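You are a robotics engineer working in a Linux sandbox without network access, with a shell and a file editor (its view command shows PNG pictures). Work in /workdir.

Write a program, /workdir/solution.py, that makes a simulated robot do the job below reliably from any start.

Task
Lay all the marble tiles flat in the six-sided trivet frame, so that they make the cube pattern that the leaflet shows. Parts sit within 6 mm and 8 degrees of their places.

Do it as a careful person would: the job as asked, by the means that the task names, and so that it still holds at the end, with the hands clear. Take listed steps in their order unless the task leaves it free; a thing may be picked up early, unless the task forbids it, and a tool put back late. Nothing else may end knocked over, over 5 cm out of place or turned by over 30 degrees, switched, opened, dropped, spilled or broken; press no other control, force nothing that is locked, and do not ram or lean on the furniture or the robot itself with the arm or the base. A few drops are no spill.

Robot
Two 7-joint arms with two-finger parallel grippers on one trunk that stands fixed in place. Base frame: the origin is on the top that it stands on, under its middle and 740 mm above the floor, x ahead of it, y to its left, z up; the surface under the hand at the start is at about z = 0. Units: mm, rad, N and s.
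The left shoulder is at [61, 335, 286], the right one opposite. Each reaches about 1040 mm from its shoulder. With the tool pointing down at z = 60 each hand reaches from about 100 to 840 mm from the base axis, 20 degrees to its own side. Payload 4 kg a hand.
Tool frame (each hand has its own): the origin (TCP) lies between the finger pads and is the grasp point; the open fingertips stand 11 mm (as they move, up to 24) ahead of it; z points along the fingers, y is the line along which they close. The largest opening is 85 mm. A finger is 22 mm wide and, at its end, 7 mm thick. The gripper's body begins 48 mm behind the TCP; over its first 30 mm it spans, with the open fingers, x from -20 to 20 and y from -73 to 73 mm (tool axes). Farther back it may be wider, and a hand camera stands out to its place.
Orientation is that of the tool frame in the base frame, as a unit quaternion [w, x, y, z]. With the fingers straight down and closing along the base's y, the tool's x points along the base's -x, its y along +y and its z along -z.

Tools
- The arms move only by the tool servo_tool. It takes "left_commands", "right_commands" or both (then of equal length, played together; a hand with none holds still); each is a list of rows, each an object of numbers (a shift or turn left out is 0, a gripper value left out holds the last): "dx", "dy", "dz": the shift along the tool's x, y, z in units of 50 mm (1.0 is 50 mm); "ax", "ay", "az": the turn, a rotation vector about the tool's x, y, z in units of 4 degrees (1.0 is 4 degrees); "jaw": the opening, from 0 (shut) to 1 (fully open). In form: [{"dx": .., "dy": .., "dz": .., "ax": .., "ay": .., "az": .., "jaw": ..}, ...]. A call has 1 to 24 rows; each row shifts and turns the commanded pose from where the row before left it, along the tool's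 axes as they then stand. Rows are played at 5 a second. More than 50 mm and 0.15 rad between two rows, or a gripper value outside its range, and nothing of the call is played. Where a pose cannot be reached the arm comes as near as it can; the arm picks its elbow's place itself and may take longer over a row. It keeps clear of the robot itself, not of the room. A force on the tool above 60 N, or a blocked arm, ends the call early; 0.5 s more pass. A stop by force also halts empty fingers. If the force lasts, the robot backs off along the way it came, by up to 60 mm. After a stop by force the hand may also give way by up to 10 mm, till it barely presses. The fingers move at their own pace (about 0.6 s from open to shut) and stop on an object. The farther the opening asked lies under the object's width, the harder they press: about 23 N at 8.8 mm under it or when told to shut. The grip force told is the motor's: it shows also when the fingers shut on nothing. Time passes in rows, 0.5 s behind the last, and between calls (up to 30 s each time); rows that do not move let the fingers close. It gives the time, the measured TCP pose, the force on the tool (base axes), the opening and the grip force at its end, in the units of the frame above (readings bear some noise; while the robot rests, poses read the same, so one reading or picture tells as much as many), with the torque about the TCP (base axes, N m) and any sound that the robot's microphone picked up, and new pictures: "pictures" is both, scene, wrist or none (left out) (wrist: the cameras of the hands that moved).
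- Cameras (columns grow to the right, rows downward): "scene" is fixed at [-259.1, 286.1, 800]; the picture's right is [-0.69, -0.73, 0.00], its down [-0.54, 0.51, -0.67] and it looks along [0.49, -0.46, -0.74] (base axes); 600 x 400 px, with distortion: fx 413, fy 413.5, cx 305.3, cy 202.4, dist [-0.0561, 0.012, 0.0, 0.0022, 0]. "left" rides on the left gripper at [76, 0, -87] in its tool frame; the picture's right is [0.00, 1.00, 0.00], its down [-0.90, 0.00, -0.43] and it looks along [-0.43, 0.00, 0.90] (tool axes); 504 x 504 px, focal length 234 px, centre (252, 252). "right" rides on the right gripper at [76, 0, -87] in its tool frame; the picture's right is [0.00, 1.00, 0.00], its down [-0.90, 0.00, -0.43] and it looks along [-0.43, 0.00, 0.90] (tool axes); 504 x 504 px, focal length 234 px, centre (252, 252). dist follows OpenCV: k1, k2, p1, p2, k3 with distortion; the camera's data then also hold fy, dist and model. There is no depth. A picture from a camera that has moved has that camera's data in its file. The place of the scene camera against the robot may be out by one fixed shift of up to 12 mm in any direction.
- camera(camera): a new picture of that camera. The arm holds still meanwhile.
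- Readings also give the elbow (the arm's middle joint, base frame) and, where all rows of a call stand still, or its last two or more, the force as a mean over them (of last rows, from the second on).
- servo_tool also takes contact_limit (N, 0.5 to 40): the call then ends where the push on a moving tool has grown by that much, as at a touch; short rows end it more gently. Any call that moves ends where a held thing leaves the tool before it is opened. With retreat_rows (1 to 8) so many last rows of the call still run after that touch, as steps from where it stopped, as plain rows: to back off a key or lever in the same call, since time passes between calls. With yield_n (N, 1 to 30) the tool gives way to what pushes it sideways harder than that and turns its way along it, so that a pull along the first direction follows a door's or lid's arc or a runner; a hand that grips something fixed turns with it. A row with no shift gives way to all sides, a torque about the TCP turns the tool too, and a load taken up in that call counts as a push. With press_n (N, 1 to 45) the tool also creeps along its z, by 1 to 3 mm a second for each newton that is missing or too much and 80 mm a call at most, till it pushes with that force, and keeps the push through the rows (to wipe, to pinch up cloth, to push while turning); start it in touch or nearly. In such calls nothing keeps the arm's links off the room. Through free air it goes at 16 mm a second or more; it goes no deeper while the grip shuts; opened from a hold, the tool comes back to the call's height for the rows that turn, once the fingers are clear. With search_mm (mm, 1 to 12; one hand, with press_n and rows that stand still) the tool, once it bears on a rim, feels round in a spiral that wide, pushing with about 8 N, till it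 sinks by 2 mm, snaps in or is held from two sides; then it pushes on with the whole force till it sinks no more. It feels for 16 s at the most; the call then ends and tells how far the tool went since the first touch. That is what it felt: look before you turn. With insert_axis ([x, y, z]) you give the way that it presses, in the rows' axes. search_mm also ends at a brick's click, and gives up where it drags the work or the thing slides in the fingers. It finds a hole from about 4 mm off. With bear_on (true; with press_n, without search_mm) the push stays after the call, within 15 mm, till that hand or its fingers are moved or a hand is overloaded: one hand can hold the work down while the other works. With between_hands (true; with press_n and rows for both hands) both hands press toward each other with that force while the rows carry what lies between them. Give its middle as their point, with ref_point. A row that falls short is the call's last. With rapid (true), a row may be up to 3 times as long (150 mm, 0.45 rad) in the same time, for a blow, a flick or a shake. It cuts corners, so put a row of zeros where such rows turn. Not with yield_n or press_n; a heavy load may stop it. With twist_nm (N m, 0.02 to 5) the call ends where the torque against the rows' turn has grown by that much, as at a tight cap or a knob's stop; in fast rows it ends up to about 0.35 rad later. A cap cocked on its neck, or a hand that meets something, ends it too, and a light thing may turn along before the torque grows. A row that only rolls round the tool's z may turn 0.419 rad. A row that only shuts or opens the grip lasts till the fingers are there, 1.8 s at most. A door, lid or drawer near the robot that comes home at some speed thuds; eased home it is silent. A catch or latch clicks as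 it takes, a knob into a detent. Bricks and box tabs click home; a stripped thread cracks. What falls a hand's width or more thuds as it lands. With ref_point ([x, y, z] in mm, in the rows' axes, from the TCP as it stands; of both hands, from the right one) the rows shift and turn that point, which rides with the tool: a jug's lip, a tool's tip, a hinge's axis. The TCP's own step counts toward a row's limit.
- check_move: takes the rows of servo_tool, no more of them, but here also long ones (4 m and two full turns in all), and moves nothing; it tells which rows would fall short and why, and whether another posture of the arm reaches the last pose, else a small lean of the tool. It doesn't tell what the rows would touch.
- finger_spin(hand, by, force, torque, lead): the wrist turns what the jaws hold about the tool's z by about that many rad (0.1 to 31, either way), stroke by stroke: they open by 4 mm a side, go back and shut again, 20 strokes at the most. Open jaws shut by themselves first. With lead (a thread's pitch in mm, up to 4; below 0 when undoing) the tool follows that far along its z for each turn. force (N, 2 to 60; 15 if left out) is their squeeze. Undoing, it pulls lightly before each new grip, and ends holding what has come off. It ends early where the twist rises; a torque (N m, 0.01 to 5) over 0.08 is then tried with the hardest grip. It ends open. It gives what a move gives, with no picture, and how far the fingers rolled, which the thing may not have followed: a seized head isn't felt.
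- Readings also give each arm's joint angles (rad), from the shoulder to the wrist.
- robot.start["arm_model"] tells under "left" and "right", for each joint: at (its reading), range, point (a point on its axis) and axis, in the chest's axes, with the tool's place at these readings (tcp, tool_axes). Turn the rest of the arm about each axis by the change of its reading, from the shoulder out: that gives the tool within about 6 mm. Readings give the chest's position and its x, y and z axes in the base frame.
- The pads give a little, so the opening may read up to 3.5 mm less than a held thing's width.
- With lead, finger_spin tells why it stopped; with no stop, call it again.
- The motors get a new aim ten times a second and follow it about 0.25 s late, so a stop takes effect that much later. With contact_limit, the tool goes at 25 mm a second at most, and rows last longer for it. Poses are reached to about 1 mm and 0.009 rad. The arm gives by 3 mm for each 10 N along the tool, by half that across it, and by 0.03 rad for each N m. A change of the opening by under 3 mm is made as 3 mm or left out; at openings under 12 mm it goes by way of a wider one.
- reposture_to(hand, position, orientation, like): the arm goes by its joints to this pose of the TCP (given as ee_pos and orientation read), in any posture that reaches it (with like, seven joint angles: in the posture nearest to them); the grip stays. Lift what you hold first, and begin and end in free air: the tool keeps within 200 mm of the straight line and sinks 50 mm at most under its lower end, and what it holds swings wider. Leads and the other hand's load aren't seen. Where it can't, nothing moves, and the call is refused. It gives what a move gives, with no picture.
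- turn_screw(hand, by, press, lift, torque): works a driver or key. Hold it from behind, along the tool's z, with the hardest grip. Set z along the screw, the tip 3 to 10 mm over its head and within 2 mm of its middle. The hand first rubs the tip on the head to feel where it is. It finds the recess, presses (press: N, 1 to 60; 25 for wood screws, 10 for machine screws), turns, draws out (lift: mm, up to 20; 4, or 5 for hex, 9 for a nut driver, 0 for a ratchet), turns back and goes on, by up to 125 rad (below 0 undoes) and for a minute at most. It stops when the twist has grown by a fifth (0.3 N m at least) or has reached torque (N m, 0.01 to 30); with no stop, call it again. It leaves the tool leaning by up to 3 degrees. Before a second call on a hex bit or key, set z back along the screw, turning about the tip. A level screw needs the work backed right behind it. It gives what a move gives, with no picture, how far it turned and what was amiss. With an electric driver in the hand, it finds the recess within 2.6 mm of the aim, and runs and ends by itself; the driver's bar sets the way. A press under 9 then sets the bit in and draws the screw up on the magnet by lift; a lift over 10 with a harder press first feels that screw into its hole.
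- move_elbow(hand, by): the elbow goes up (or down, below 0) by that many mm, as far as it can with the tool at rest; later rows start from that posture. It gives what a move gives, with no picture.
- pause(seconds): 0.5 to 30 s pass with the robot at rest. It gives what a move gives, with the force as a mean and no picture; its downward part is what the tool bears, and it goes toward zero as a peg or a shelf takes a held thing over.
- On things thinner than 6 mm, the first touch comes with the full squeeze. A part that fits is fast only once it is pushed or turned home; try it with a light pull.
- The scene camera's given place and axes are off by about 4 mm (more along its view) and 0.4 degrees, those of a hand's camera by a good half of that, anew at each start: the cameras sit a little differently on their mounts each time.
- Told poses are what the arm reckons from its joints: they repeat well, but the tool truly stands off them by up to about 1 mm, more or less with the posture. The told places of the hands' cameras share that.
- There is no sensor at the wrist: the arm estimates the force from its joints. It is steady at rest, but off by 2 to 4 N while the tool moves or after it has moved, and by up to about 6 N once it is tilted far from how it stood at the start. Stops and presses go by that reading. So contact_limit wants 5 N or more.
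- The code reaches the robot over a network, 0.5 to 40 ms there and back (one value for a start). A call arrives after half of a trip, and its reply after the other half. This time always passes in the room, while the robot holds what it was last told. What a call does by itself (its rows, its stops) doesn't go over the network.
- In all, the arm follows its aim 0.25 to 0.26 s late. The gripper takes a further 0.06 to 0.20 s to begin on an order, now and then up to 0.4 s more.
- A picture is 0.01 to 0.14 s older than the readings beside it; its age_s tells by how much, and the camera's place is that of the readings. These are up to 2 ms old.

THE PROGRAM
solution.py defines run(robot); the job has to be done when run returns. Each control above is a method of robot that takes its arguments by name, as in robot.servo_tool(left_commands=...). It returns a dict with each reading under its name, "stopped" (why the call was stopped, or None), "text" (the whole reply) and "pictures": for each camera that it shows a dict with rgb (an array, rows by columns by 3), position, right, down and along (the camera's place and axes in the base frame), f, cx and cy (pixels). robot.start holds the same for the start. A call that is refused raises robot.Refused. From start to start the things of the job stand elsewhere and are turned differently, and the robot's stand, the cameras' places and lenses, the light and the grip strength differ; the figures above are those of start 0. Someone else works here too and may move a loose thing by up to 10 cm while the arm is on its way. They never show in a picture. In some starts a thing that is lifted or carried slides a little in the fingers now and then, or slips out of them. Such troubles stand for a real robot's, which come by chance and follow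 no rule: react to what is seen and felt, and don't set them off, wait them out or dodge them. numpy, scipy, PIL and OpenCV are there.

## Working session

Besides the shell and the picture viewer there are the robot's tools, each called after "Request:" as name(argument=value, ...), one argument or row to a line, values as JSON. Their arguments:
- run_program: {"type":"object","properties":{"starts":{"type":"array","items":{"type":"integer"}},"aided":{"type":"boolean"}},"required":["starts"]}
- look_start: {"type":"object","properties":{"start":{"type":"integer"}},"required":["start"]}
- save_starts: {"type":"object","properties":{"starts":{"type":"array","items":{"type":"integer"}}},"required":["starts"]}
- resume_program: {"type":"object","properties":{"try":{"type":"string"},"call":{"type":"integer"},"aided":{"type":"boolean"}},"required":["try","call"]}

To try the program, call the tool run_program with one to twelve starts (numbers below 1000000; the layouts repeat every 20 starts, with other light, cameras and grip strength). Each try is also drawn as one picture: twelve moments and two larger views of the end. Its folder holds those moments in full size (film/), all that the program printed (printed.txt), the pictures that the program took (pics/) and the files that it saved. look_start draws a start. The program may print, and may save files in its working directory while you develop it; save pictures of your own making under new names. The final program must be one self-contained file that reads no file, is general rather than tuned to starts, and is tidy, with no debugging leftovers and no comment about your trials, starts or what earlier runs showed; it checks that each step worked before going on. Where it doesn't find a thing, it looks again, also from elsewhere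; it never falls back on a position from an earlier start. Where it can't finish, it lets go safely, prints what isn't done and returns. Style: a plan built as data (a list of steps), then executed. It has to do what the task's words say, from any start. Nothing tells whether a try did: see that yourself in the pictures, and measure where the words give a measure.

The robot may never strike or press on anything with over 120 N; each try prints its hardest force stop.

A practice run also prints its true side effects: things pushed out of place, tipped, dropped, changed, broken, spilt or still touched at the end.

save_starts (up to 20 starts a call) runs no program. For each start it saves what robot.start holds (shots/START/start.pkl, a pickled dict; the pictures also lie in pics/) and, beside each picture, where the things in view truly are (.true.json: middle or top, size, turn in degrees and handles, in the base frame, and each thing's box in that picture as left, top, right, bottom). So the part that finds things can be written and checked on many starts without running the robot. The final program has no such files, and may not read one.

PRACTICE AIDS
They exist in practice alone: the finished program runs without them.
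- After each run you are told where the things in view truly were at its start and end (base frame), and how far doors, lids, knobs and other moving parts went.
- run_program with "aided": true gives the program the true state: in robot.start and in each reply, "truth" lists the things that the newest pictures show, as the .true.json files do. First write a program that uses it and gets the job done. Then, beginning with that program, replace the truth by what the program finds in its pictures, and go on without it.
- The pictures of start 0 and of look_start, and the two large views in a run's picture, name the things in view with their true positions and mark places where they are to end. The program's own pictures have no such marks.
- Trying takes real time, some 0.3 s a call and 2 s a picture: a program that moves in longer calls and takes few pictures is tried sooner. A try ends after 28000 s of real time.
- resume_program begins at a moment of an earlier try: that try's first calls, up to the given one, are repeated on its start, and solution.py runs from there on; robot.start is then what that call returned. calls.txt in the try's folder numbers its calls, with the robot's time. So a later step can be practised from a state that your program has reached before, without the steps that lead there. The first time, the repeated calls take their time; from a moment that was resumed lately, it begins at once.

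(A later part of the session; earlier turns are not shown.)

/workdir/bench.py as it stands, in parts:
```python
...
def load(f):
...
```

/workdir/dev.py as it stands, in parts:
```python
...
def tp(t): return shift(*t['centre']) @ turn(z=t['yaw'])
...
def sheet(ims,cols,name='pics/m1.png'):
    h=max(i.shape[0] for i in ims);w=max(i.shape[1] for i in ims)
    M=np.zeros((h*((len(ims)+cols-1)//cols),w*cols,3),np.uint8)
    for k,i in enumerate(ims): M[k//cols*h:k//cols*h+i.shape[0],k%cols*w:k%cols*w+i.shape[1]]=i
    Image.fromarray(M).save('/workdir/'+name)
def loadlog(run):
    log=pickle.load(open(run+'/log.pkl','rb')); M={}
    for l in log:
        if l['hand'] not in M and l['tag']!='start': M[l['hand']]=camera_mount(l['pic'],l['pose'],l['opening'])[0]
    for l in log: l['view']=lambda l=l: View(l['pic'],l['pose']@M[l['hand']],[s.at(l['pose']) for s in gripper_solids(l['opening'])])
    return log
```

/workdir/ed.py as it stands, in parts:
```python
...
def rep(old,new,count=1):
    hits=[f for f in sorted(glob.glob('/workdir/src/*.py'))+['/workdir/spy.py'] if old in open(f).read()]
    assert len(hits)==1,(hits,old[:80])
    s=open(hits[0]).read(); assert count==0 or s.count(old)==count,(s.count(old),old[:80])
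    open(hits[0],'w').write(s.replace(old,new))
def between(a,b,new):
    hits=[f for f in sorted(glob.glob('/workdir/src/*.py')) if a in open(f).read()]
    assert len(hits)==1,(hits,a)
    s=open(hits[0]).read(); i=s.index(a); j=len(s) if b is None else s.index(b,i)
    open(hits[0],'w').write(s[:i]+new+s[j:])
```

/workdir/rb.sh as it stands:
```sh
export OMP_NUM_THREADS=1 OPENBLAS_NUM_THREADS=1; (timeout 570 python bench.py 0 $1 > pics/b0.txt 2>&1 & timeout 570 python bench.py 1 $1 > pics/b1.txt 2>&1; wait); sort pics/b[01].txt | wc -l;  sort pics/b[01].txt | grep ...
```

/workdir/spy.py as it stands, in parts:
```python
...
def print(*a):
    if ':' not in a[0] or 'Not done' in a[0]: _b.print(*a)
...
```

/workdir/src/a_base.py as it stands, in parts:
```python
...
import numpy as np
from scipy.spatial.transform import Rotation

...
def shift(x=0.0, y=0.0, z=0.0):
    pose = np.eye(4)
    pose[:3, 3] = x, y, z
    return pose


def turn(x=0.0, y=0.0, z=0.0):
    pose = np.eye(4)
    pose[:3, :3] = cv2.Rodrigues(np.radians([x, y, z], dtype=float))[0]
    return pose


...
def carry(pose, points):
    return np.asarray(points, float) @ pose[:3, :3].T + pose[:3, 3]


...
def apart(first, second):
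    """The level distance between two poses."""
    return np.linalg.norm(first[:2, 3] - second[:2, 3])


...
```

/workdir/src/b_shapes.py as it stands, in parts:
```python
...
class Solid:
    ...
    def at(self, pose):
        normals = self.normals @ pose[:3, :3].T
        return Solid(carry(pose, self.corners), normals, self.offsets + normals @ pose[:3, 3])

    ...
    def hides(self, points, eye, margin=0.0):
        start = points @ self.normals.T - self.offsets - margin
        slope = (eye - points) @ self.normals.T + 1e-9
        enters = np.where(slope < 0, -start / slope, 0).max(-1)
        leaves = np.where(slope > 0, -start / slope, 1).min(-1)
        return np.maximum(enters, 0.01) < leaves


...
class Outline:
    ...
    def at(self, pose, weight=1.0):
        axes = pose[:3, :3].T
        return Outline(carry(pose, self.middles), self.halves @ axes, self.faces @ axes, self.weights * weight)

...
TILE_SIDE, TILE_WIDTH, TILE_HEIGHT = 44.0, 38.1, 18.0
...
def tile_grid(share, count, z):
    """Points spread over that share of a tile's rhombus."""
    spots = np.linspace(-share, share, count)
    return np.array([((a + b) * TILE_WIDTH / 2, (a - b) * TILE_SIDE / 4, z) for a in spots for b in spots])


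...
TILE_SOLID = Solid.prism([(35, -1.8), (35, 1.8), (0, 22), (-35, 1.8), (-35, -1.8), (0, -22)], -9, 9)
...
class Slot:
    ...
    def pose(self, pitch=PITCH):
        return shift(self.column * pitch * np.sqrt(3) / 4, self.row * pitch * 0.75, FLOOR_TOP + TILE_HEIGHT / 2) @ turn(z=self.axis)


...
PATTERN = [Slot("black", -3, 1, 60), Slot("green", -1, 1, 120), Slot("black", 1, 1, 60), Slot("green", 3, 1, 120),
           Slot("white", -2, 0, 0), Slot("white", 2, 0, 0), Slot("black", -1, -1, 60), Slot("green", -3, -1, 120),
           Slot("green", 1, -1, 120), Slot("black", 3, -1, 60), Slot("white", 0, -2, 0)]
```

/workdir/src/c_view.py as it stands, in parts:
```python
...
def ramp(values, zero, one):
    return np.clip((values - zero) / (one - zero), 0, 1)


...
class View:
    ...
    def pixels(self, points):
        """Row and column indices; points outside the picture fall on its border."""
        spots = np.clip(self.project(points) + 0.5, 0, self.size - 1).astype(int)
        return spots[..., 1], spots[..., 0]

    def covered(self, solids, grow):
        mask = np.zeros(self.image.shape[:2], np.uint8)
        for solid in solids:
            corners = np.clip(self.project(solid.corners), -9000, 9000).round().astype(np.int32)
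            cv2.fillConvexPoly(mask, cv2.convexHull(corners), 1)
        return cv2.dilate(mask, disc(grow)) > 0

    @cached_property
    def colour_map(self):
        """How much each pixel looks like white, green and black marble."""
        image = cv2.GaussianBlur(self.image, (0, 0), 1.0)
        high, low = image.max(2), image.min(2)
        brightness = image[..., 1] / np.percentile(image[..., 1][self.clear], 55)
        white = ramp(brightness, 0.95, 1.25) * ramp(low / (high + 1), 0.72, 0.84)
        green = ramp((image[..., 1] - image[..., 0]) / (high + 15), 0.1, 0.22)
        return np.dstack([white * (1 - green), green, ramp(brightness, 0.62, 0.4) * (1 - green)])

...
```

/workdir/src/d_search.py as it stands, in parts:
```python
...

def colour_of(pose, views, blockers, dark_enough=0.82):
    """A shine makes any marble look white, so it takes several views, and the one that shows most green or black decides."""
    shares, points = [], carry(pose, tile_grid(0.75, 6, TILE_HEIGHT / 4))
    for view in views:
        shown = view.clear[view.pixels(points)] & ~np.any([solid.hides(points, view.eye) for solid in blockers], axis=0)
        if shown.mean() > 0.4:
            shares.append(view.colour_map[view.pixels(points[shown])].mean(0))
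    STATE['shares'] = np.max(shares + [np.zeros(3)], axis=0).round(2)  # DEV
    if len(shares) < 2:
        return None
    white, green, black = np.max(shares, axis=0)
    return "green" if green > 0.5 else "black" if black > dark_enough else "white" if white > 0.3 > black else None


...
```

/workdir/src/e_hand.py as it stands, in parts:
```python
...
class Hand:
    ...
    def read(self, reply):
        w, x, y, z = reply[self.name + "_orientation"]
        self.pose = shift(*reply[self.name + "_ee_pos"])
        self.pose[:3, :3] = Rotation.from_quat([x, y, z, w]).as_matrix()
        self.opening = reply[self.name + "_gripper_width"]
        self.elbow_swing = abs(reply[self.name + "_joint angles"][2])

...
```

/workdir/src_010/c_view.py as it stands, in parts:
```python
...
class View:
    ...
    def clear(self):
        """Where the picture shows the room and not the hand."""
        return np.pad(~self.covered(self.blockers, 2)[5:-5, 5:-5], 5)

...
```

```bash
cd /workdir && cat dev.py | head -50; python - <<'E'
import pickle, numpy as np, cv2
L=pickle.load(open('runs/013_start20/log.pkl','rb'))[:8]
im=np.vstack([np.hstack([l['pic']['rgb'] for l in L[:2]]),np.hstack([l['pic']['rgb'] for l in L[2:4]])])
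cv2.imwrite('pics/m1.png',im[...,::-1])
print([l['hand'] for l in L])
E
```

```text
import glob,pickle,time
from PIL import Image
for f in sorted(glob.glob('/workdir/src/*.py')): exec(compile(open(f).read(),f,'exec'))
np.set_printoptions(suppress=True,linewidth=200); STATE={}
def tp(t): return shift(*t['centre']) @ turn(z=t['yaw'])
def draw(view,items,scale=2,gamma=.7):
    im=cv2.resize((255*(np.clip(view.image,0,255)/255.)**gamma).astype(np.uint8),None,fx=scale,fy=scale,interpolation=cv2.INTER_CUBIC)
    for o,col,bl in items:
        f=view.edges_near(o,bl,3)
        if f is None: continue
        for a,b in zip(view.project((o.middles-.5*o.halves)[f[0]]),view.project((o.middles+.5*o.halves)[f[0]])):
            cv2.line(im,tuple(((a+.5)*scale*16-8).astype(int).tolist()),tuple(((b+.5)*scale*16-8).astype(int).tolist()),col,1,cv2.LINE_AA,4)
    return im
def sheet(ims,cols,name='pics/m1.png'):
    h=max(i.shape[0] for i in ims);w=max(i.shape[1] for i in ims)
    M=np.zeros((h*((len(ims)+cols-1)//cols),w*cols,3),np.uint8)
    for k,i in enumerate(ims): M[k//cols*h:k//cols*h+i.shape[0],k%cols*w:k%cols*w+i.shape[1]]=i
    Image.fromarray(M).save('/workdir/'+name)
def loadlog(run):
    log=pickle.load(open(run+'/log.pkl','rb')); M={}
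    for l in log:
        if l['hand'] not in M and l['tag']!='start': M[l['hand']]=camera_mount(l['pic'],l['pose'],l['opening'])[0]
    for l in log: l['view']=lambda l=l: View(l['pic'],l['pose']@M[l['hand']],[s.at(l['pose']) for s in gripper_solids(l['opening'])])
    return log
['left', 'left', 'left', 'left', 'right', 'right', 'right', 'right']
```

View /workdir/pics/m1.png

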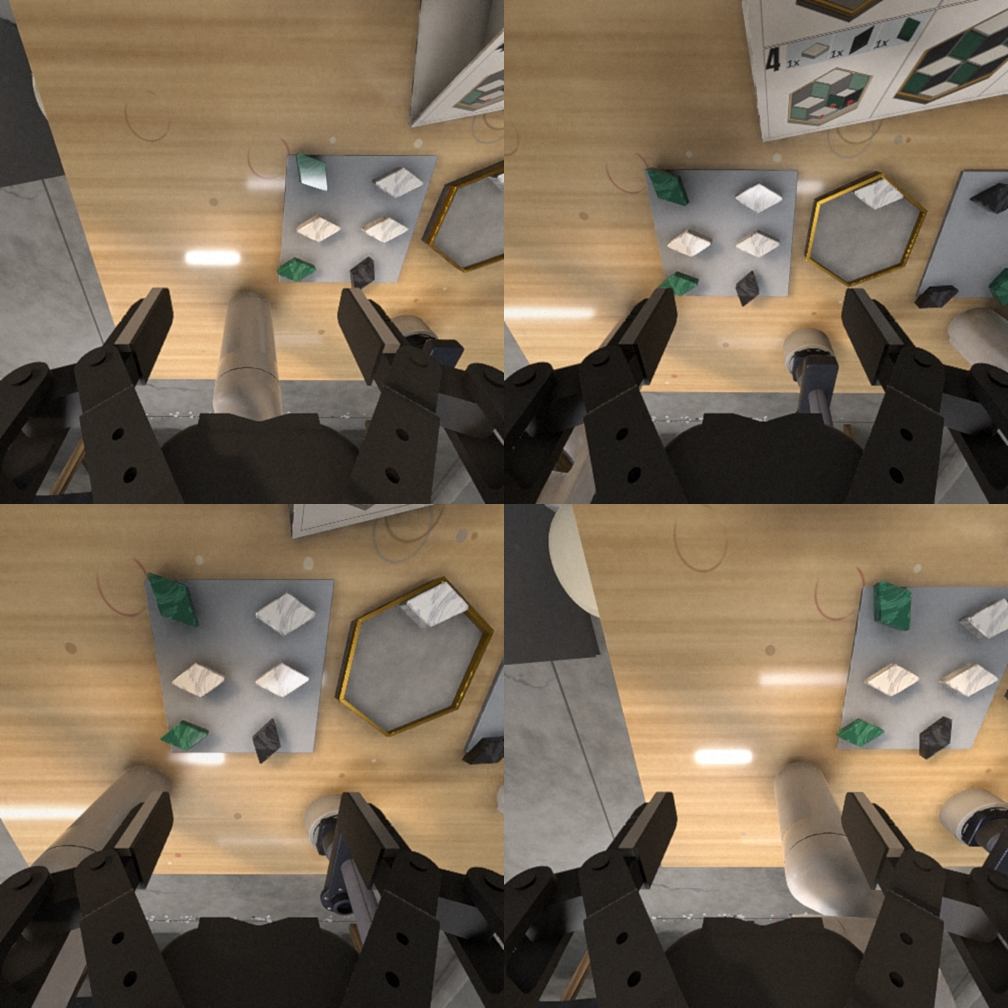

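```bash
cd /workdir && ls -d runs/*/log.pkl | wc -l; du -sh runs shots cases; df -h . | tail -1; cat mkcases.py; cat bench.py; sed -n 504,560p runs/013_start20/log.txt | grep -E "PICK|MISHAP|confirm|stock" | cut -c1-160;  grep -n "cand" runs/013_start20/log.txt | awk -F: '$1>290 && $1<560' | grep -v None | cut -c1-120 | head
```

```text
47
7.6G	runs
65M	shots
694M	cases
/dev/vda        252G  9.7G   72G  12% /
exec(open('dev.py').read())
def note(*a): pass
import sys,re,os
os.makedirs('cases',exist_ok=True)
for run in sorted(sum((glob.glob(f'runs/{a}*') for a in sys.argv[1:]),[])):
    if not os.path.exists(run+'/log.pkl'): continue
    log=pickle.load(open(run+'/log.pkl','rb')); M={}
    for l in log:
        if l['hand'] not in M: M[l['hand']]=camera_mount(l['pic'],l['pose'],l['opening'])[0]
    txt=open(run+'/log.txt').read(); seen=Counter(); n=0
    for m in re.finditer(r'look around \[(.*?)\]',txt):
        c=np.array(m.group(1).split(),float); ks=[int(k) for k in re.findall(r' pic (\d+)',txt[m.end():m.end()+5000])[:4]]
        if len(ks)<4 or any(log[k]['opening']<80 for k in ks): continue
        tr={}
        for k in ks:
            for t in log[k]['truth']:
                if not any(n_==t['name'] and np.abs(np.subtract(c_,t['centre'])).max()<3 for n_,c_ in tr): tr[(t['name'],tuple(t['centre']))]=t
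        tr=list(tr.values())
        key=tuple(sorted((t['name'],tuple(np.round(np.array(t['centre'])/3))) for t in tr if 'marble' in t['name'] and apart(tp(t),shift(*c))<110))
        seen[key]+=1
        if seen[key]>2: continue
        n+=1
        pickle.dump(dict(centre=c,truth=tr,pics=[(log[k]['pic'],log[k]['pose'],M[log[k]['hand']],log[k]['opening']) for k in ks]),open(f'cases/{run[5:]}_{ks[0]:03d}.pkl','wb'))
    print(run,n); del log
exec(open('dev.py').read())
import sys
NOTES=[]
def note(*a): NOTES.append(a)
def load(f):
    C=pickle.load(open(f,'rb')); views=[View(p,P@M,[s.at(P) for s in gripper_solids(o)]) for p,P,M,o in C['pics']]
    tr=C['truth']; c=C['centre']; T=Table(); fr=[t for t in tr if 'frame' in t['name']]
    T.frame=shift(z=-16)@tp(fr[0]) if fr else shift(-50,700)
    T.frame[2,3]=0
    for t in tr:
        if 'leaflet' in t['name']: T.leaflet=[s.at(shift(*t['centre'][:2])@turn(z=wrap(t['yaw']+90,180))@shift(-96.5)) for s in LEAFLET_SOLIDS]
    ts=sorted([t for t in tr if 'marble' in t['name']],key=lambda t:apart(tp(t),shift(*c)))
    for t in ts:
        t['c']=t['name'][:5]; t['slot']=next((s for s in PATTERN if s.colour==t['c'] and T.sits(tp(t),s) and t['tilt'] in (0,1,2,178,179,180)),None)
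    odd=[t for t in ts if not t['slot'] and apart(tp(t),shift(*c))<135 and (3<t['tilt']<177 or apart(tp(t),T.frame)<100)]
    lost=odd or [t for t in ts if not t['slot'] and apart(tp(t),shift(*c))<90][:1] or [t for t in ts if apart(tp(t),shift(*c))<90][:1]
    for t in ts:
        if any(t is o for o in lost): continue
        if t['slot']: T.laid[t['slot']]=t['slot'].pose()
        else: T.loose.append(Tile(t['c'],tp(t)))
    if apart(T.frame,shift(*c))<150: T.align(views)
    return T,views,c,lost
if __name__=='__main__':
    part=int(sys.argv[1]); 
    for f in sorted(glob.glob('cases/'+(sys.argv[2] if len(sys.argv)>2 else '')+'*.pkl'))[part::2]:
        T,views,c,lost=load(f); NOTES.clear(); t0=time.time()
        fs=T.measure_frame(T.frame,views)[1]
        found=find_tiles(views,T.solids(),ZONES(c) if 'ZONES' in globals() else ((around(c, 80), 8, 90), (around(c, 135), 1.5, 30)),list({t['c'] for t in lost}) or ['black'],lambda p:0.95)
        cands=[next(n for n in NOTES if n[0]=='   cand' and np.abs(n[1]-t.pose[:3,3]).max()<.06) for t in found]; out=[]
        for t in lost:
            m=[n for n in cands if np.linalg.norm(n[1]-t['centre'])<6]; tl=min(t['tilt'],180-t['tilt'])
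            good=m and m[0][4]+m[0][3]>1.03 and m[0][5]==t['c'] and abs(m[0][2]-tl)<8
            out.append(f"{'ok ' if good else 'MISS'} {t['c']} z{t['centre'][2]:.0f} t{tl} d{apart(tp(t),shift(*c)):.0f} f{apart(tp(t),T.frame):.0f}"+(f" -> e{np.linalg.norm(m[0][1]-t['centre']):.1f} t{m[0][2]} r{m[0][3]:.2f} s{m[0][4]} {m[0][5]}"+('' if good else str(m[0][6:])) if m else ''))
        ph=[f"PH#{i} {n[1].round()} t{n[2]} r{n[3]:.2f} s{n[4]} {n[5]} {n[6:]}" for i,n in enumerate(cands) if n[4]>SURE and n[3]+n[4]>0.94 and n[5] and not any(np.linalg.norm(n[1]-t['centre'])<6 for t in lost)]
        NOTES.clear(); T.loose+= [t for t in found if any(np.linalg.norm(t.pose[:3,3]-o['centre'])<6 for o in lost)]
        bad=[]
        for s in list(T.laid):
            if apart(T.frame@s.pose(),shift(*c))<80 and (T.look_for(Tile(s.colour,T.frame@T.laid.pop(s)),views) or s not in T.laid) and not (T.laid.update({s:s.pose()}) or T.lying_on(Tile('',T.frame@s.pose()))): bad.append(f"UNSHOWN {s.colour} d{min([apart(T.frame@s.pose(),tp(t)) for t in lost]+[999]):.0f} {NOTES[-1][3:]}".replace('array',''))
        print(f[6:-4],f'F{fs:.2f}',*out,*ph[:2],*bad,sep=' | ',flush=True)
PICK black [161.1 119.7  23. ] tilt 36 left cost 2.1 open 54.0 lean 0 True
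   confirm [ 0.5 -1.8 -1.  -1.1 -1.2 -1.5] 0.36
MISHAP lay tile 10 (black) the black tile isn't where it was seen
stock 9 [('white', [245.0, 105.0, 17.0])] Counter()
PICK black [293.2  -4.6  41.6] tilt 11 left cost 0.8 open 54.0 lean 0 True
   confirm [ 2.4 -5.1  0.6  6.   3.6  0.5] 0.62
   confirm [-1.1  0.  -4.3  2.4  0.9 -2.1] 0.63
MISHAP lay tile 10 (black) the fingers didn't close on two sides of the tile
524:   cand [293.2  -4.6  41.6] 11 0.51 0.74 black [0. 0. 1.]
525:   cand [292.4  -4.2  43.1] 11 0.47 0.74 black [0. 0. 1.]
526:   cand [290.2   3.2  36.9] 7 0.41 0.73 black [0. 0. 1.]
527:   cand [286.8   6.4  42.2] 6 0.4 0.66 black [0. 0. 1.]
528:   cand [288.7  -0.7  48.8] 17 0.36 0.66 black [0. 0. 1.]
530:   cand [281.5  13.6  46.7] 6 0.34 0.62 black [0. 0. 1.]
531:   cand [281.2  13.9  47.2] 5 0.33 0.64 black [0. 0. 1.]
```

```bash
cd /workdir && (python mkcases.py 013 | tr '\n' ' '); ls cases | wc -l; cat > t18.py <<'E'
exec(open('dev.py').read())
import os
# contact sheet of third survey view from each run + exposure check
ims=[];seen=set()
for f in sorted(glob.glob('runs/*/log.pkl'))[::-1]:
    s=f.split('start')[1].split('/')[0]
    if s in seen: continue
    log=pickle.load(open(f,'rb'))
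    if len(log)<20: continue
    seen.add(s)
    l=log[-1]; im=cv2.resize(l['pic']['rgb'][:400],(252,200),interpolation=cv2.INTER_AREA).copy()
    cv2.putText(im,s,(5,20),0,.7,(255,255,0),2); ims.append((int(s)%20,im))
sheet([i for _,i in sorted(ims,key=lambda a:a[0])],6)
E
python t18.py
```

```text
runs/013_start16 2 runs/013_start17 2 runs/013_start19 3 runs/013_start20 9 runs/013_start21 5 runs/013_start23 1 runs/013_start26 2 runs/013_start27 1 runs/013_start28 1 runs/013_start30 2 runs/013_start31 1 runs/013_start32 1 268
```

View /workdir/pics/m1.png

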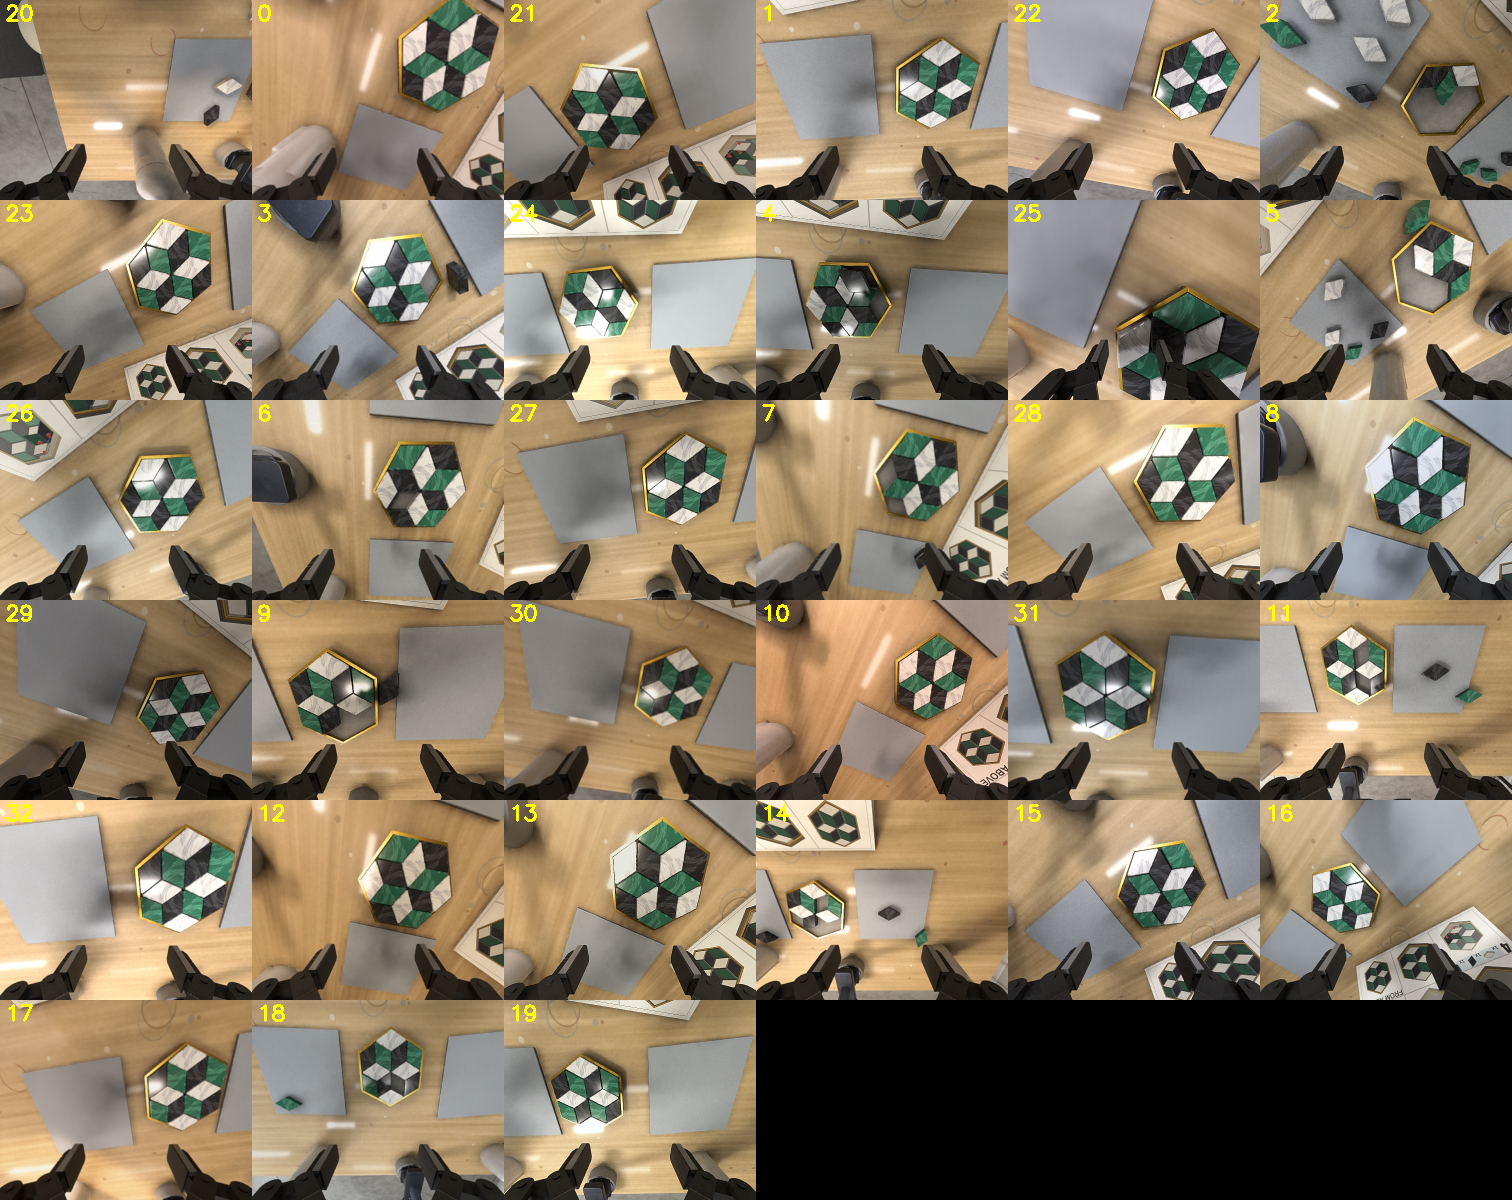

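```bash
cd /workdir && cat > t19.py <<'E'
exec(open('dev.py').read())
import sys,os,re
from scipy.ndimage import percentile_filter
def note(*a): pass
def refs(v):
    image=cv2.GaussianBlur(v.image,(0,0),1.0); g=image[...,1]; glob_=np.percentile(g[v.clear],55)
    small=np.where(v.clear,g,glob_)[6::12,6::12]
    out=[np.full_like(g,glob_)]
    for p,size in ((60,21),(65,17),(70,13)):
        out.append(cv2.resize(percentile_filter(small,p,size),g.shape[::-1]))
    for s,lo,hi in ((35,.75,1.9),(22,.75,1.9)):
        w=(v.clear&(g>lo*glob_)&(g<hi*glob_)&(image[...,0]>1.25*image[...,2])).astype(np.float32)[::4,::4]
        out.append(cv2.resize((cv2.GaussianBlur(w*g[::4,::4],(0,0),s/4)+.01*glob_)/(cv2.GaussianBlur(w,(0,0),s/4)+.01),g.shape[::-1]))
    return image,np.dstack(out)
D=[]
for run in sorted(glob.glob('runs/*/log.pkl'))[int(sys.argv[1])::2]:
    run=run[:-8]
    if not os.path.exists(run+'/log.txt'): continue
    log=loadlog(run); txt=open(run+'/log.txt').read()
    if len(log)<9 or not log[0]['truth']: continue
    sets=[(None,list(range(8)))]
    for m in re.finditer(r'look around \[(.*?)\]',txt):
        ks=[int(k) for k in re.findall(r' pic (\d+)',txt[m.end():m.end()+5000])[:4]]
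        if len(ks)==4 and all(log[k]['opening']>80 for k in ks): sets.append((np.array(m.group(1).split(),float),ks))
    if len(sets)>9: sets=[sets[i] for i in np.linspace(0,len(sets)-1,9).astype(int)]
    for c,ks in sets:
        tr={}
        for k in ks:
            for t in log[k]['truth']:
                if not any(n_==t['name'] and np.abs(np.subtract(c_,t['centre'])).max()<3 for n_,c_ in tr): tr[(t['name'],tuple(t['centre']))]=t
        tr=list(tr.values()); views=[log[k]['view']() for k in ks]; R=[refs(v) for v in views]
        tiles=[t for t in tr if 'marble' in t['name']]; fr=[shift(z=-16)@tp(t) for t in tr if 'frame' in t['name']]
        items=[(t['name'][:5],tp(t)) for t in tiles if min(t['tilt'],180-t['tilt'])<4]
        if fr: items+=[('empty',fr[0]@s.pose()) for s in PATTERN if all(apart(fr[0]@s.pose(),tp(t))>33 for t in tiles)]
        for name,P in items:
            if any(0.1<apart(P,tp(t))<50 and (t['centre'][2]>P[2,3]+3 or min(t['tilt'],180-t['tilt'])>=4) for t in tiles): continue
            bl=[TILE_SOLID.at(tp(t)) for t in tiles if 1<apart(P,tp(t))<100]; pts=carry(P,tile_grid(.75,6,TILE_HEIGHT/4)); per=[]
            for v,(im,ref) in zip(views,R):
                shown=v.clear[v.pixels(pts)]&~np.any([s.hides(pts,v.eye) for s in bl],axis=0)
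                if shown.mean()>.4: px=v.pixels(pts[shown]); per.append(np.c_[im[px],ref[px]])
            if len(per)>1: D.append(dict(run=run[5:],k=ks[0],name=name,P=P,d=-1 if c is None else apart(P,shift(*c)),inframe=bool(fr and apart(P,fr[0])<80),per=per,nb=sum(33<apart(P,tp(t))<45 for t in tiles)))
    del log
pickle.dump(D,open(f'pics/col{sys.argv[1]}.pkl','wb'))
E
export OMP_NUM_THREADS=1; (python t19.py 0 & python t19.py 1; wait) 2>&1 | tail -5
cat > t20.py <<'E'
import pickle,numpy as np
np.set_printoptions(suppress=True,linewidth=200,precision=2)
D=pickle.load(open('pics/col0.pkl','rb'))+pickle.load(open('pics/col1.pkl','rb'))
D=[d for d in D if d['d']<110]
for r in range(6):
    print('ref',r)
    for name in ('black','empty','white'):
        v=np.array([min(np.median(p[:,1]/p[:,3+r]) for p in d['per']) for d in D if d['name']==name])
        print('  ',name,len(v),np.percentile(v,[0,.5,2,10,50,90,98,99.5,100]))
E
python t20.py
```

```text
bash: line 148:  4670 Killed                     python t19.py 1Traceback (most recent call last):
  File "/workdir/t20.py", line 3, in <module>
    D=pickle.load(open('pics/col0.pkl','rb'))+pickle.load(open('pics/col1.pkl','rb'))
                                                          ~~~~^^^^^^^^^^^^^^^^^^^^^^
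FileNotFoundError: [Errno 2] No such file or directory: 'pics/col1.pkl'
```

```bash
cd /workdir && sed -i 's/^    del log/    [l.clear() for l in log]; del log/' t19.py && OMP_NUM_THREADS=1 python t19.py 1 && python t20.py
```

```text
ref 0
   black 520 [0.13 0.15 0.18 0.22 0.29 0.34 0.39 0.42 0.99]
   empty 1096 [0.35 0.4  0.44 0.56 0.77 0.94 0.99 1.04 1.07]
   white 358 [0.72 0.81 0.85 1.02 1.23 1.41 1.49 1.53 1.56]
ref 1
   black 520 [0.14 0.16 0.19 0.24 0.3  0.35 0.37 0.4  1.02]
   empty 1096 [0.37 0.42 0.48 0.58 0.79 0.96 0.99 1.03 1.04]
   white 358 [0.79 0.85 0.94 1.07 1.25 1.4  1.46 1.5  1.5 ]
ref 2
   black 520 [0.15 0.17 0.2  0.24 0.3  0.34 0.36 0.38 1.  ]
   empty 1096 [0.38 0.44 0.49 0.59 0.78 0.94 0.98 1.   1.02]
   white 358 [0.82 0.87 0.97 1.08 1.24 1.37 1.46 1.49 1.51]
ref 3
   black 520 [0.17 0.18 0.21 0.25 0.3  0.33 0.35 0.37 0.99]
   empty 1096 [0.41 0.48 0.51 0.6  0.78 0.93 0.96 0.98 1.02]
   white 358 [0.85 0.91 0.99 1.09 1.21 1.34 1.45 1.48 1.54]
ref 4
   black 520 [0.14 0.16 0.19 0.23 0.31 0.35 0.37 0.38 1.08]
   empty 1096 [0.37 0.43 0.48 0.59 0.77 0.96 1.   1.02 1.03]
   white 358 [0.74 0.81 0.89 1.07 1.25 1.41 1.5  1.54 1.58]
ref 5
   black 520 [0.15 0.16 0.19 0.24 0.31 0.35 0.37 0.39 1.11]
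   empty 1096 [0.38 0.43 0.46 0.59 0.78 0.95 1.   1.03 1.05]
   white 358 [0.73 0.81 0.89 1.06 1.25 1.4  1.48 1.53 1.57]
```

```bash
cd /workdir && cat > t20.py <<'E'
import pickle,numpy as np
np.set_printoptions(suppress=True,linewidth=200,precision=2)
D=pickle.load(open('pics/col0.pkl','rb'))+pickle.load(open('pics/col1.pkl','rb'))
f=lambda d,r,g=min:g(np.median(p[:,1]/p[:,3+r]) for p in d['per'])
for name,sg,g in (('black',-1,min),('empty',1,min),('empty',-1,max),('white',1,max)):
  print(name,g)
  for d in sorted([d for d in D if d['name']==name and d['d']<130],key=lambda d:sg*f(d,3,g))[:7]:
    print('  ',d['run'],d['k'],d['P'][:3,3],round(d['d']),d['nb'],len(d['per']),np.array([f(d,r,g) for r in range(6)]))
for d in D:
  if d['run']=='013_start20' and d['name']=='black' and d['P'][0,3]<160: print(d['k'],round(d['d']),np.array([f(d,r) for r in range(6)]))
sat=lambda d:max(np.median(p[:,:3].min(1)/(p[:,:3].max(1)+1)) for p in d['per'])
print('white neutral',np.percentile([sat(d) for d in D if d['name']=='white'],[0,.5,2,10,50]), {d['run'] for d in D if d['name']=='white' and sat(d)<.82})
gr=lambda d:max(np.median((p[:,1]-p[:,0])/(p[:,:3].max(1)+15)) for p in d['per'])
for n in ('green','black','white','empty'): print(n,np.percentile([gr(d) for d in D if d['name']==n and d['d']<130],[0,.5,2,10,50,90,99,100]))
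E
python t20.py
```

```text
black <built-in function min>
   008_start1 0 [ 306. -137.   17.] -1 0 6 [0.99 1.02 1.   0.99 1.08 1.11]
   012_start15 73 [210.  46.  23.] 123 1 3 [0.47 0.45 0.42 0.42 0.42 0.43]
   012_start25 141 [133. 111.  23.] 125 2 3 [0.5  0.43 0.39 0.38 0.41 0.42]
   012_start25 80 [169.  42.  23.] 115 3 4 [0.39 0.39 0.39 0.37 0.4  0.41]
   011_start4 201 [307.   4.  23.] 102 3 4 [0.31 0.35 0.36 0.37 0.31 0.31]
   012_start24 48 [342.  72.  23.] 82 2 4 [0.29 0.36 0.37 0.37 0.32 0.29]
   012_start15 73 [212. -30.  23.] 54 1 4 [0.38 0.39 0.38 0.37 0.36 0.36]
empty <built-in function min>
   010_start5 121 [227.77  73.65  23.  ] 36 2 4 [0.37 0.37 0.38 0.41 0.37 0.38]
   010_start3 120 [267.7   15.81  23.  ] 116 2 4 [0.43 0.45 0.45 0.46 0.47 0.49]
   010_start2 366 [384.5   26.63  23.  ] 76 0 4 [0.41 0.44 0.46 0.46 0.49 0.48]
   011_start2 498 [340.94 119.59  23.  ] 39 2 4 [0.36 0.4  0.43 0.46 0.4  0.4 ]
   010_start5 121 [248.33 106.55  23.  ] 75 0 4 [0.42 0.42 0.42 0.47 0.43 0.47]
   010_start5 69 [132.01 110.61  23.  ] 97 0 4 [0.53 0.53 0.5  0.47 0.43 0.43]
   011_start2 254 [340.94 119.59  23.  ] 35 2 4 [0.35 0.41 0.44 0.47 0.38 0.39]
empty <built-in function max>
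   006_start5 0 [245.99  39.39  23.  ] -1 0 6 [1.27 1.27 1.27 1.27 1.11 1.1 ]
   007_start14 0 [191.91  31.28  23.  ] -1 0 6 [1.21 1.18 1.18 1.18 0.99 0.99]
   008_start1 0 [260.39 -32.6   23.  ] -1 0 8 [1.15 1.15 1.15 1.15 1.09 1.06]
   006_start14 0 [191.91  31.28  23.  ] -1 0 6 [1.21 1.18 1.18 1.12 0.99 0.99]
   011_start5 0 [170.79 109.26  23.  ] -1 0 7 [1.14 1.12 1.11 1.08 1.14 1.19]
   012_start25 0 [170.79 109.26  23.  ] -1 0 7 [1.2  1.13 1.09 1.08 1.11 1.15]
   008_start1 0 [294.32 -13.79  23.  ] -1 0 8 [1.16 1.08 1.08 1.08 1.16 1.18]
white <built-in function max>
   012_start29 53 [319. 206.  17.] 42 0 4 [1.14 1.13 1.14 1.15 1.22 1.23]
   011_start9 376 [330.  69.  23.] 103 4 4 [1.19 1.22 1.2  1.16 1.23 1.27]
   011_start9 408 [330.  69.  23.] 104 4 4 [1.22 1.2  1.17 1.16 1.24 1.32]
   011_start9 340 [330.  69.  23.] 103 4 4 [1.24 1.24 1.18 1.2  1.24 1.26]
   013_start16 0 [236. 257.  17.] -1 0 5 [1.18 1.2  1.21 1.2  1.24 1.26]
   006_start14 0 [245. 260.  17.] -1 0 3 [1.21 1.2  1.2  1.2  1.28 1.33]
   011_start5 0 [245. 260.  17.] -1 0 5 [1.24 1.21 1.21 1.21 1.4  1.46]
0 -1 [0.44 0.35 0.32 0.3  0.32 0.33]
0 -1 [0.28 0.28 0.27 0.25 0.26 0.27]
8 176 [0.49 0.38 0.36 0.36 0.39 0.41]
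8 259 [0.27 0.27 0.27 0.27 0.28 0.3 ]
42 233 [0.29 0.29 0.28 0.27 0.27 0.29]
59 249 [0.63 0.58 0.49 0.45 0.47 0.46]
59 203 [0.29 0.28 0.27 0.25 0.26 0.28]
93 231 [0.25 0.27 0.27 0.27 0.28 0.29]
118 7 [0.42 0.35 0.33 0.32 0.34 0.36]
128 189 [0.45 0.38 0.34 0.33 0.34 0.36]
140 189 [0.48 0.4  0.37 0.35 0.37 0.37]
white neutral [0.79 0.79 0.81 0.88 0.96] {'011_start10', '011_start12'}
green [0.32 0.34 0.36 0.39 0.42 0.44 0.46 0.49]
black [-0.12 -0.12 -0.08 -0.05 -0.01  0.01  0.03  0.05]
white [-0.12 -0.12 -0.08 -0.05 -0.01  0.01  0.02  0.04]
empty [-0.15 -0.14 -0.1  -0.07 -0.04 -0.01  0.01  0.02]
```

```bash
cd /workdir && cat show.py | head -20; python show.py 013_start20_118 2>&1 | tail -5 | cut -c1-200
```

```text
import sys
args=sys.argv[1:]; __name__='x'
exec(open('bench.py').read())
ims=[]
for a in args:
    T,views,c,lost=load(f'cases/{a}.pkl')
    found=find_tiles(views,T.solids(),((around(c, 80), 8, 90), (around(c, 135), 1.5, 30)),list({t['c'] for t in lost}),lambda p:.9)
    print(a,[(t['centre'],t['yaw'],t['tilt']) for t in lost]); [print(n) for n in NOTES[:4]]; NOTES.clear()
    for v in views:
        it=[(TILE_OUTLINE.at(t.pose),(255,0,0),near(T.solids(),t.pose)) for t in found[:1]]+[(TILE_OUTLINE.at(tp(t)),(0,255,255),near(T.solids(),tp(t))) for t in lost if t['tilt']<3]
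        im=draw(v,it,3); u,w=(v.project(np.array(lost[0]['centre']))*3).astype(int)
        im=np.pad(im,((220,220),(220,220),(0,0))); ims.append(im[w:w+440,u:u+440])
sheet(ims,4)
013_start20_118 [([155.0, 124.0, 17.0], -14.0, 0)]
('   cand', array([155.3, 122.8,  16.9]), 0, np.float64(0.56), np.float64(0.79), None, array([0.01, 0.  , 0.8 ]))
('   cand', array([155.3, 122.8,  16.9]), 0, np.float64(0.55), np.float64(0.8), None, array([0.01, 0.  , 0.8 ]))
('   cand', array([293.5,  -4.8,  40.8]), 11, np.float64(0.52), np.float64(0.73), 'black', array([0., 0., 1.]))
('   cand', array([293.4,  -4.7,  41. ]), 12, np.float64(0.51), np.float64(0.76), 'black', array([0., 0., 1.]))
```

View /workdir/pics/m1.png

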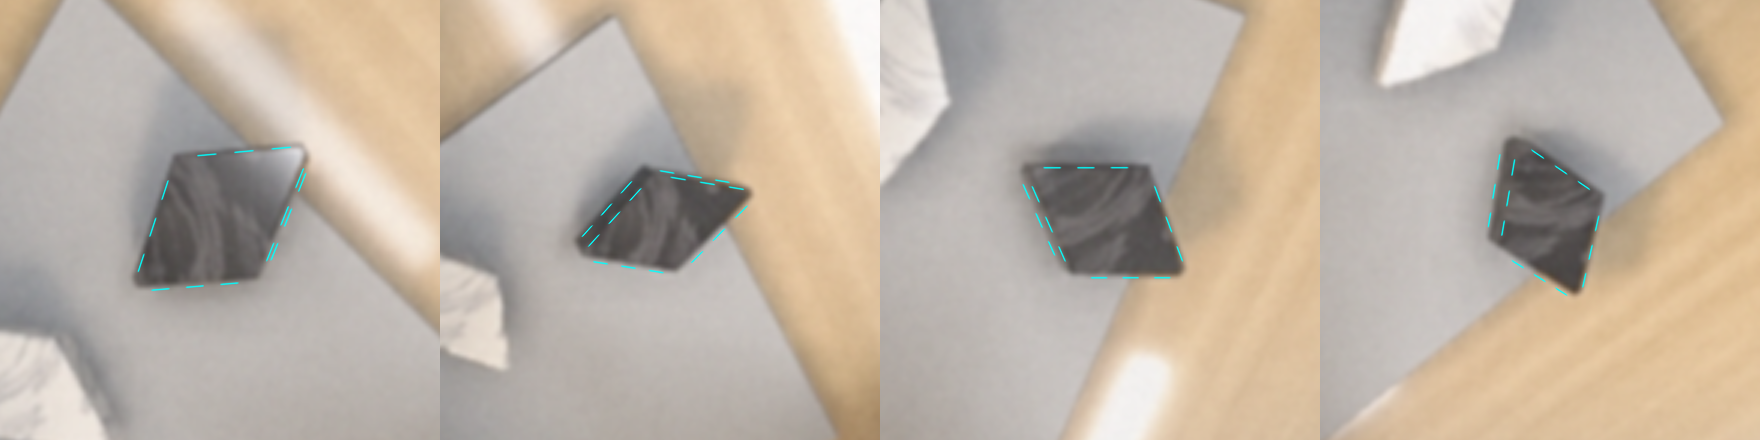

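```bash
cd /workdir && cat ed.py; cat > t21.py <<'E'
__name__='x'
exec(open('bench.py').read())
T,views,c,lost=load('cases/013_start20_118.pkl')
P=shift(293.5,-4.8,40.8)@turn(z=-35); pts=carry(P,tile_grid(.75,6,4.5))
for v in views:
    s=v.eye-P[:3,3]; print(v.clear[v.pixels(pts)].mean(), (s/np.linalg.norm(s)).round(2), np.linalg.norm(s).round())
E
python t21.py; sh rb.sh 011; sh rb.sh 013
```

```text
import glob
def rep(old,new,count=1):
    hits=[f for f in sorted(glob.glob('/workdir/src/*.py'))+['/workdir/spy.py'] if old in open(f).read()]
    assert len(hits)==1,(hits,old[:80])
    s=open(hits[0]).read(); assert count==0 or s.count(old)==count,(s.count(old),old[:80])
    open(hits[0],'w').write(s.replace(old,new))
def between(a,b,new):
    hits=[f for f in sorted(glob.glob('/workdir/src/*.py')) if a in open(f).read()]
    assert len(hits)==1,(hits,a)
    s=open(hits[0]).read(); i=s.index(a); j=len(s) if b is None else s.index(b,i)
    open(hits[0],'w').write(s[:i]+new+s[j:])
0.6388888888888888 [-0.48  0.49  0.73] 332.0
1.0 [-0.37  0.1   0.92] 288.0
0.0 [-0.17  0.45  0.88] 289.0
0.027777777777777776 [-0.01  0.56  0.83] 324.0
69
011_start10_055 | F0.79 | MISS white z9 t0 d10 f105
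011_start10_059 | F0.77 | MISS white z9 t0 d10 f105
011_start12_094 | F0.68 | ok green z32 t14 d4 f78 -> e0.5 t14 r0.56 s0.8 green | PH#1 [300. 71. 41.] t0 r0.41 s0.57 green (([0. , 1. , 0.13]),)
011_start4_048 | F0.79 | MISS white z34 t51 d8 f33
011_start4_147 | F0.75 | ok black z41 t0 d102 f55 -> e0.9 t0 r0.48 s0.73 black | PH#1 [342. 74. 35.] t9 r0.35 s0.61 black (([0.35, 0.13, 1. ]),)
011_start5_057 | F0.76 | ok green z19 t43 d84 f110 -> e0.4 t45 r0.51 s0.75 green | PH#1 [208. 42. 34.] t9 r0.35 s0.61 green (([0.41, 1. , 0. ]),)
011_start9_054 | F0.77 | ok white z23 t27 d41 f105 -> e0.5 t25 r0.55 s0.82 white | PH#1 [416. 224. 36.] t19 r0.47 s0.58 white (([0.98, 0. , 0. ]),)
011_start9_161 | F0.78 | ok green z23 t0 d2 f68 -> e1.9 t0 r0.64 s0.81 green | PH#1 [363. -27. 41.] t0 r0.47 s0.59 green (([0.11, 0.83, 0.08]),)
30
013_start19_074 | F0.75 | ok black z23 t0 d37 f38 -> e2.3 t0 r0.46 s0.87 black | PH#1 [326. 52. 35.] t9 r0.37 s0.62 black (([0., 0., 1.]),)
013_start20_093 | F0.78 | ok white z23 t0 d1 f38 -> e0.8 t0 r0.69 s0.84 white | PH#1 [245. 104. 35.] t10 r0.48 s0.58 white (([1., 0., 0.]),) | PH#2 [328. -64. 34.] t10 r0.35 s0.61 white (([1., 0., 0.]),)
013_start20_118 | F0.72 | MISS black z17 t0 d7 f212 | PH#0 [293. -5. 41.] t12 r0.51 s0.76 black (([0., 0., 1.]),)
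013_start21_025 | F0.72 | MISS green z34 t75 d4 f70 -> e1.3 t74 r0.40 s0.62 green(([0.61, 0.76, 0.3 ]),)
```

```bash
cd /workdir && cp -r src src_013 && cat > e8.py <<'E'
from ed import *
rep("from scipy.spatial.transform","from scipy.ndimage import percentile_filter\nfrom scipy.spatial.transform")
between('        """How much each pixel looks like white, green and black marble."""','    @cached_property\n    def edge_maps','''        """How much each pixel looks like white, green and black marble, in the light that falls round it."""
        image = cv2.GaussianBlur(self.image, (0, 0), 1.0)
        high, low, level = image.max(2), image.min(2), image[..., 1]
        coarse = np.where(self.clear, level, np.median(level[self.clear]))[6::12, 6::12]
        brightness = level / cv2.resize(percentile_filter(coarse, 70, 13) + 1, level.shape[::-1])
        white = ramp(brightness, 0.95, 1.2) * ramp(low / (high + 1), 0.66, 0.78)
        green = ramp((level - image[..., 0]) / (high + 15), 0.1, 0.22)
        return np.dstack([white * (1 - green), green, ramp(brightness, 0.6, 0.38) * (1 - green)])

''')
rep("dark_enough=0.82","dark_enough=0.45")
E
python e8.py && sh rb.sh 011; sh rb.sh 013
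```

```text
69
011_start10_055 | F0.79 | MISS white z9 t0 d10 f105
011_start10_059 | F0.77 | MISS white z9 t0 d10 f105
011_start12_094 | F0.68 | ok green z32 t14 d4 f78 -> e0.5 t14 r0.56 s0.8 green | PH#1 [300. 71. 41.] t0 r0.41 s0.57 green (([0. , 1. , 0.12]),)
011_start5_057 | F0.76 | ok green z19 t43 d84 f110 -> e0.4 t45 r0.51 s0.75 green | PH#1 [208. 42. 34.] t9 r0.35 s0.61 green (([0.36, 1. , 0. ]),)
011_start9_054 | F0.77 | ok white z23 t27 d41 f105 -> e0.6 t26 r0.58 s0.83 white | PH#1 [416. 224. 37.] t19 r0.47 s0.59 white (([0.99, 0. , 0. ]),)
011_start9_161 | F0.78 | ok green z23 t0 d2 f68 -> e1.9 t0 r0.64 s0.81 green | PH#1 [363. -27. 41.] t0 r0.47 s0.59 green (([0.11, 0.83, 0.04]),)
30
013_start19_074 | F0.75 | ok black z23 t0 d37 f38 -> e1.1 t0 r0.51 s0.82 black | PH#1 [327. 52. 35.] t14 r0.38 s0.65 black (([0. , 0. , 0.99]),)
013_start20_093 | F0.78 | ok white z23 t0 d1 f38 -> e0.8 t0 r0.68 s0.84 white | PH#1 [245. 105. 35.] t9 r0.42 s0.57 white (([1., 0., 0.]),) | PH#2 [328. -64. 34.] t10 r0.37 s0.61 white (([1., 0., 0.]),)
013_start20_118 | F0.72 | ok black z17 t0 d7 f212 -> e1.2 t0 r0.63 s0.8 black | PH#1 [294. -5. 40.] t12 r0.50 s0.74 black (([0. , 0. , 0.98]),)
013_start21_025 | F0.72 | MISS green z34 t75 d4 f70 -> e1.3 t74 r0.40 s0.62 green(([0.6 , 0.76, 0.26]),)
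```

```bash
cd /workdir && sh rb.sh 012
```

```text
79
012_start13_074 | F0.78 | ok green z19 t90 d61 f139 -> e0.9 t89 r0.54 s0.8 green | PH#1 [248. 90. 35.] t7 r0.37 s0.62 green (([0.15, 1. , 0. ]),)
012_start15_062 | F0.73 | ok black z23 t0 d11 f67 -> e4.0 t0 r0.45 s0.71 black | PH#0 [272. 88. 41.] t0 r0.47 s0.72 black (([0.06, 0. , 0.78]),)
012_start22_099 | F0.80 | ok black z14 t19 d117 f126 -> e1.1 t19 r0.62 s0.86 black | PH#1 [305. 133. 23.] t0 r0.29 s0.67 black (([0. , 0. , 0.51]),)
012_start25_025 | F0.82 | MISS black z19 t90 d131 f131 | PH#0 [179. 258. 38.] t9 r0.45 s0.59 black (([0. , 0. , 0.98]),)
012_start25_086 | F0.74 | ok green z9 t0 d29 f127 -> e0.3 t0 r0.53 s0.81 green | PH#1 [132. 41. 34.] t5 r0.36 s0.72 green (([0.44, 1. , 0. ]),)
012_start29_070 | F0.81 | MISS white z19 t90 d26 f113 -> e0.8 t90 r0.34 s0.67 white(([0.99, 0. , 0.14]),)
012_start29_090 | F0.69 | ok green z33 t0 d11 f83 -> e0.4 t0 r0.49 s0.71 green | MISS white z19 t90 d111 f113 | PH#1 [359. -25. 45.] t14 r0.38 s0.58 green (([0., 1., 0.]),)
012_start29_139 | F0.73 | MISS white z51 t90 d4 f70 -> e1.5 t90 r0.31 s0.65 white(([0.95, 0. , 0. ]),)
```

```bash
cd /workdir && sh rb.sh '0?[09]'
```

```text
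90
010_start3_020 | F0.72 | MISS black z41 t0 d8 f22 -> e1.0 t0 r0.35 s0.65 black(([0.01, 0. , 0.94]),)
010_start3_024 | F0.74 | MISS black z41 t0 d8 f22 -> e0.9 t0 r0.33 s0.69 black(([0. , 0. , 0.9]),)
010_start3_120 | F0.74 | ok black z19 t90 d34 f111 -> e1.4 t90 r0.45 s0.75 black | PH#1 [268. 17. 23.] t0 r0.33 s0.72 black (([0. , 0. , 0.62]),) | PH#2 [238. 7. 41.] t10 r0.35 s0.62 black (([0. , 0.01, 0.99]),)
010_start3_126 | F0.75 | ok black z9 t0 d18 f130 -> e0.3 t0 r0.54 s0.75 black | PH#1 [271. 20. 29.] t11 r0.35 s0.62 black (([0. , 0.01, 0.52]),)
010_start3_155 | F0.77 | ok black z19 t90 d1 f124 -> e1.0 t88 r0.55 s0.75 black | PH#1 [238. 5. 43.] t12 r0.29 s0.69 black (([0.15, 0.17, 0.66]),)
010_start3_178 | F0.74 | MISS black z19 t90 d125 f124 | PH#0 [234. 2. 37.] t4 r0.33 s0.65 black (([0.22, 0.13, 0.84]),)
010_start4_052 | F0.72 | ok white z41 t0 d8 f56 -> e0.9 t0 r0.57 s0.78 white | PH#1 [368. 208. 36.] t13 r0.34 s0.61 white (([0.75, 0. , 0. ]),)
010_start4_142 | F0.79 | ok green z19 t90 d8 f106 -> e0.5 t89 r0.43 s0.74 green | PH#1 [270. -7. 35.] t6 r0.40 s0.58 green (([0. , 1. , 0.07]),)
010_start4_146 | F0.79 | ok green z19 t90 d8 f106 -> e0.6 t90 r0.47 s0.78 green | PH#1 [266. -2. 35.] t6 r0.38 s0.58 green (([0., 1., 0.]),)
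010_start4_421 | F0.72 | MISS green z19 t90 d105 f105
010_start6_233 | F0.75 | ok black z23 t0 d38 f38 -> e1.3 t0 r0.58 s0.9 black | PH#1 [250. -33. 23.] t0 r0.30 s0.7 black (([0. , 0. , 0.5]),)
```

```bash
cd /workdir && python show.py 011_start10_055 012_start15_062 2>&1 | sed 's/np.float64//g; s/array//g' | cut -c1-160; python - <<'E'
from PIL import Image
im=Image.open('/workdir/pics/m1.png'); im.resize((im.width*2//3,im.height*2//3)).save('/workdir/pics/m1.png')
E
```

```text
011_start10_055 [([337.0, 133.0, 9.0], -149.0, 0)]
012_start15_062 [([212.0, -30.0, 23.0], 154.0, 0)]
('   cand', ([271.7,  88.5,  41. ]), 0, (0.47), (0.72), 'black', ([0.06, 0.  , 0.78]))
('   cand', ([271.7,  88.6,  41. ]), 0, (0.46), (0.72), 'black', ([0.06, 0.  , 0.78]))
('   cand', ([215.7, -31.5,  23.2]), 0, (0.45), (0.71), 'black', ([0.25, 0.  , 0.95]))
('   cand', ([215.6, -31.5,  23.2]), 0, (0.45), (0.71), 'black', ([0.25, 0.  , 0.95]))
```

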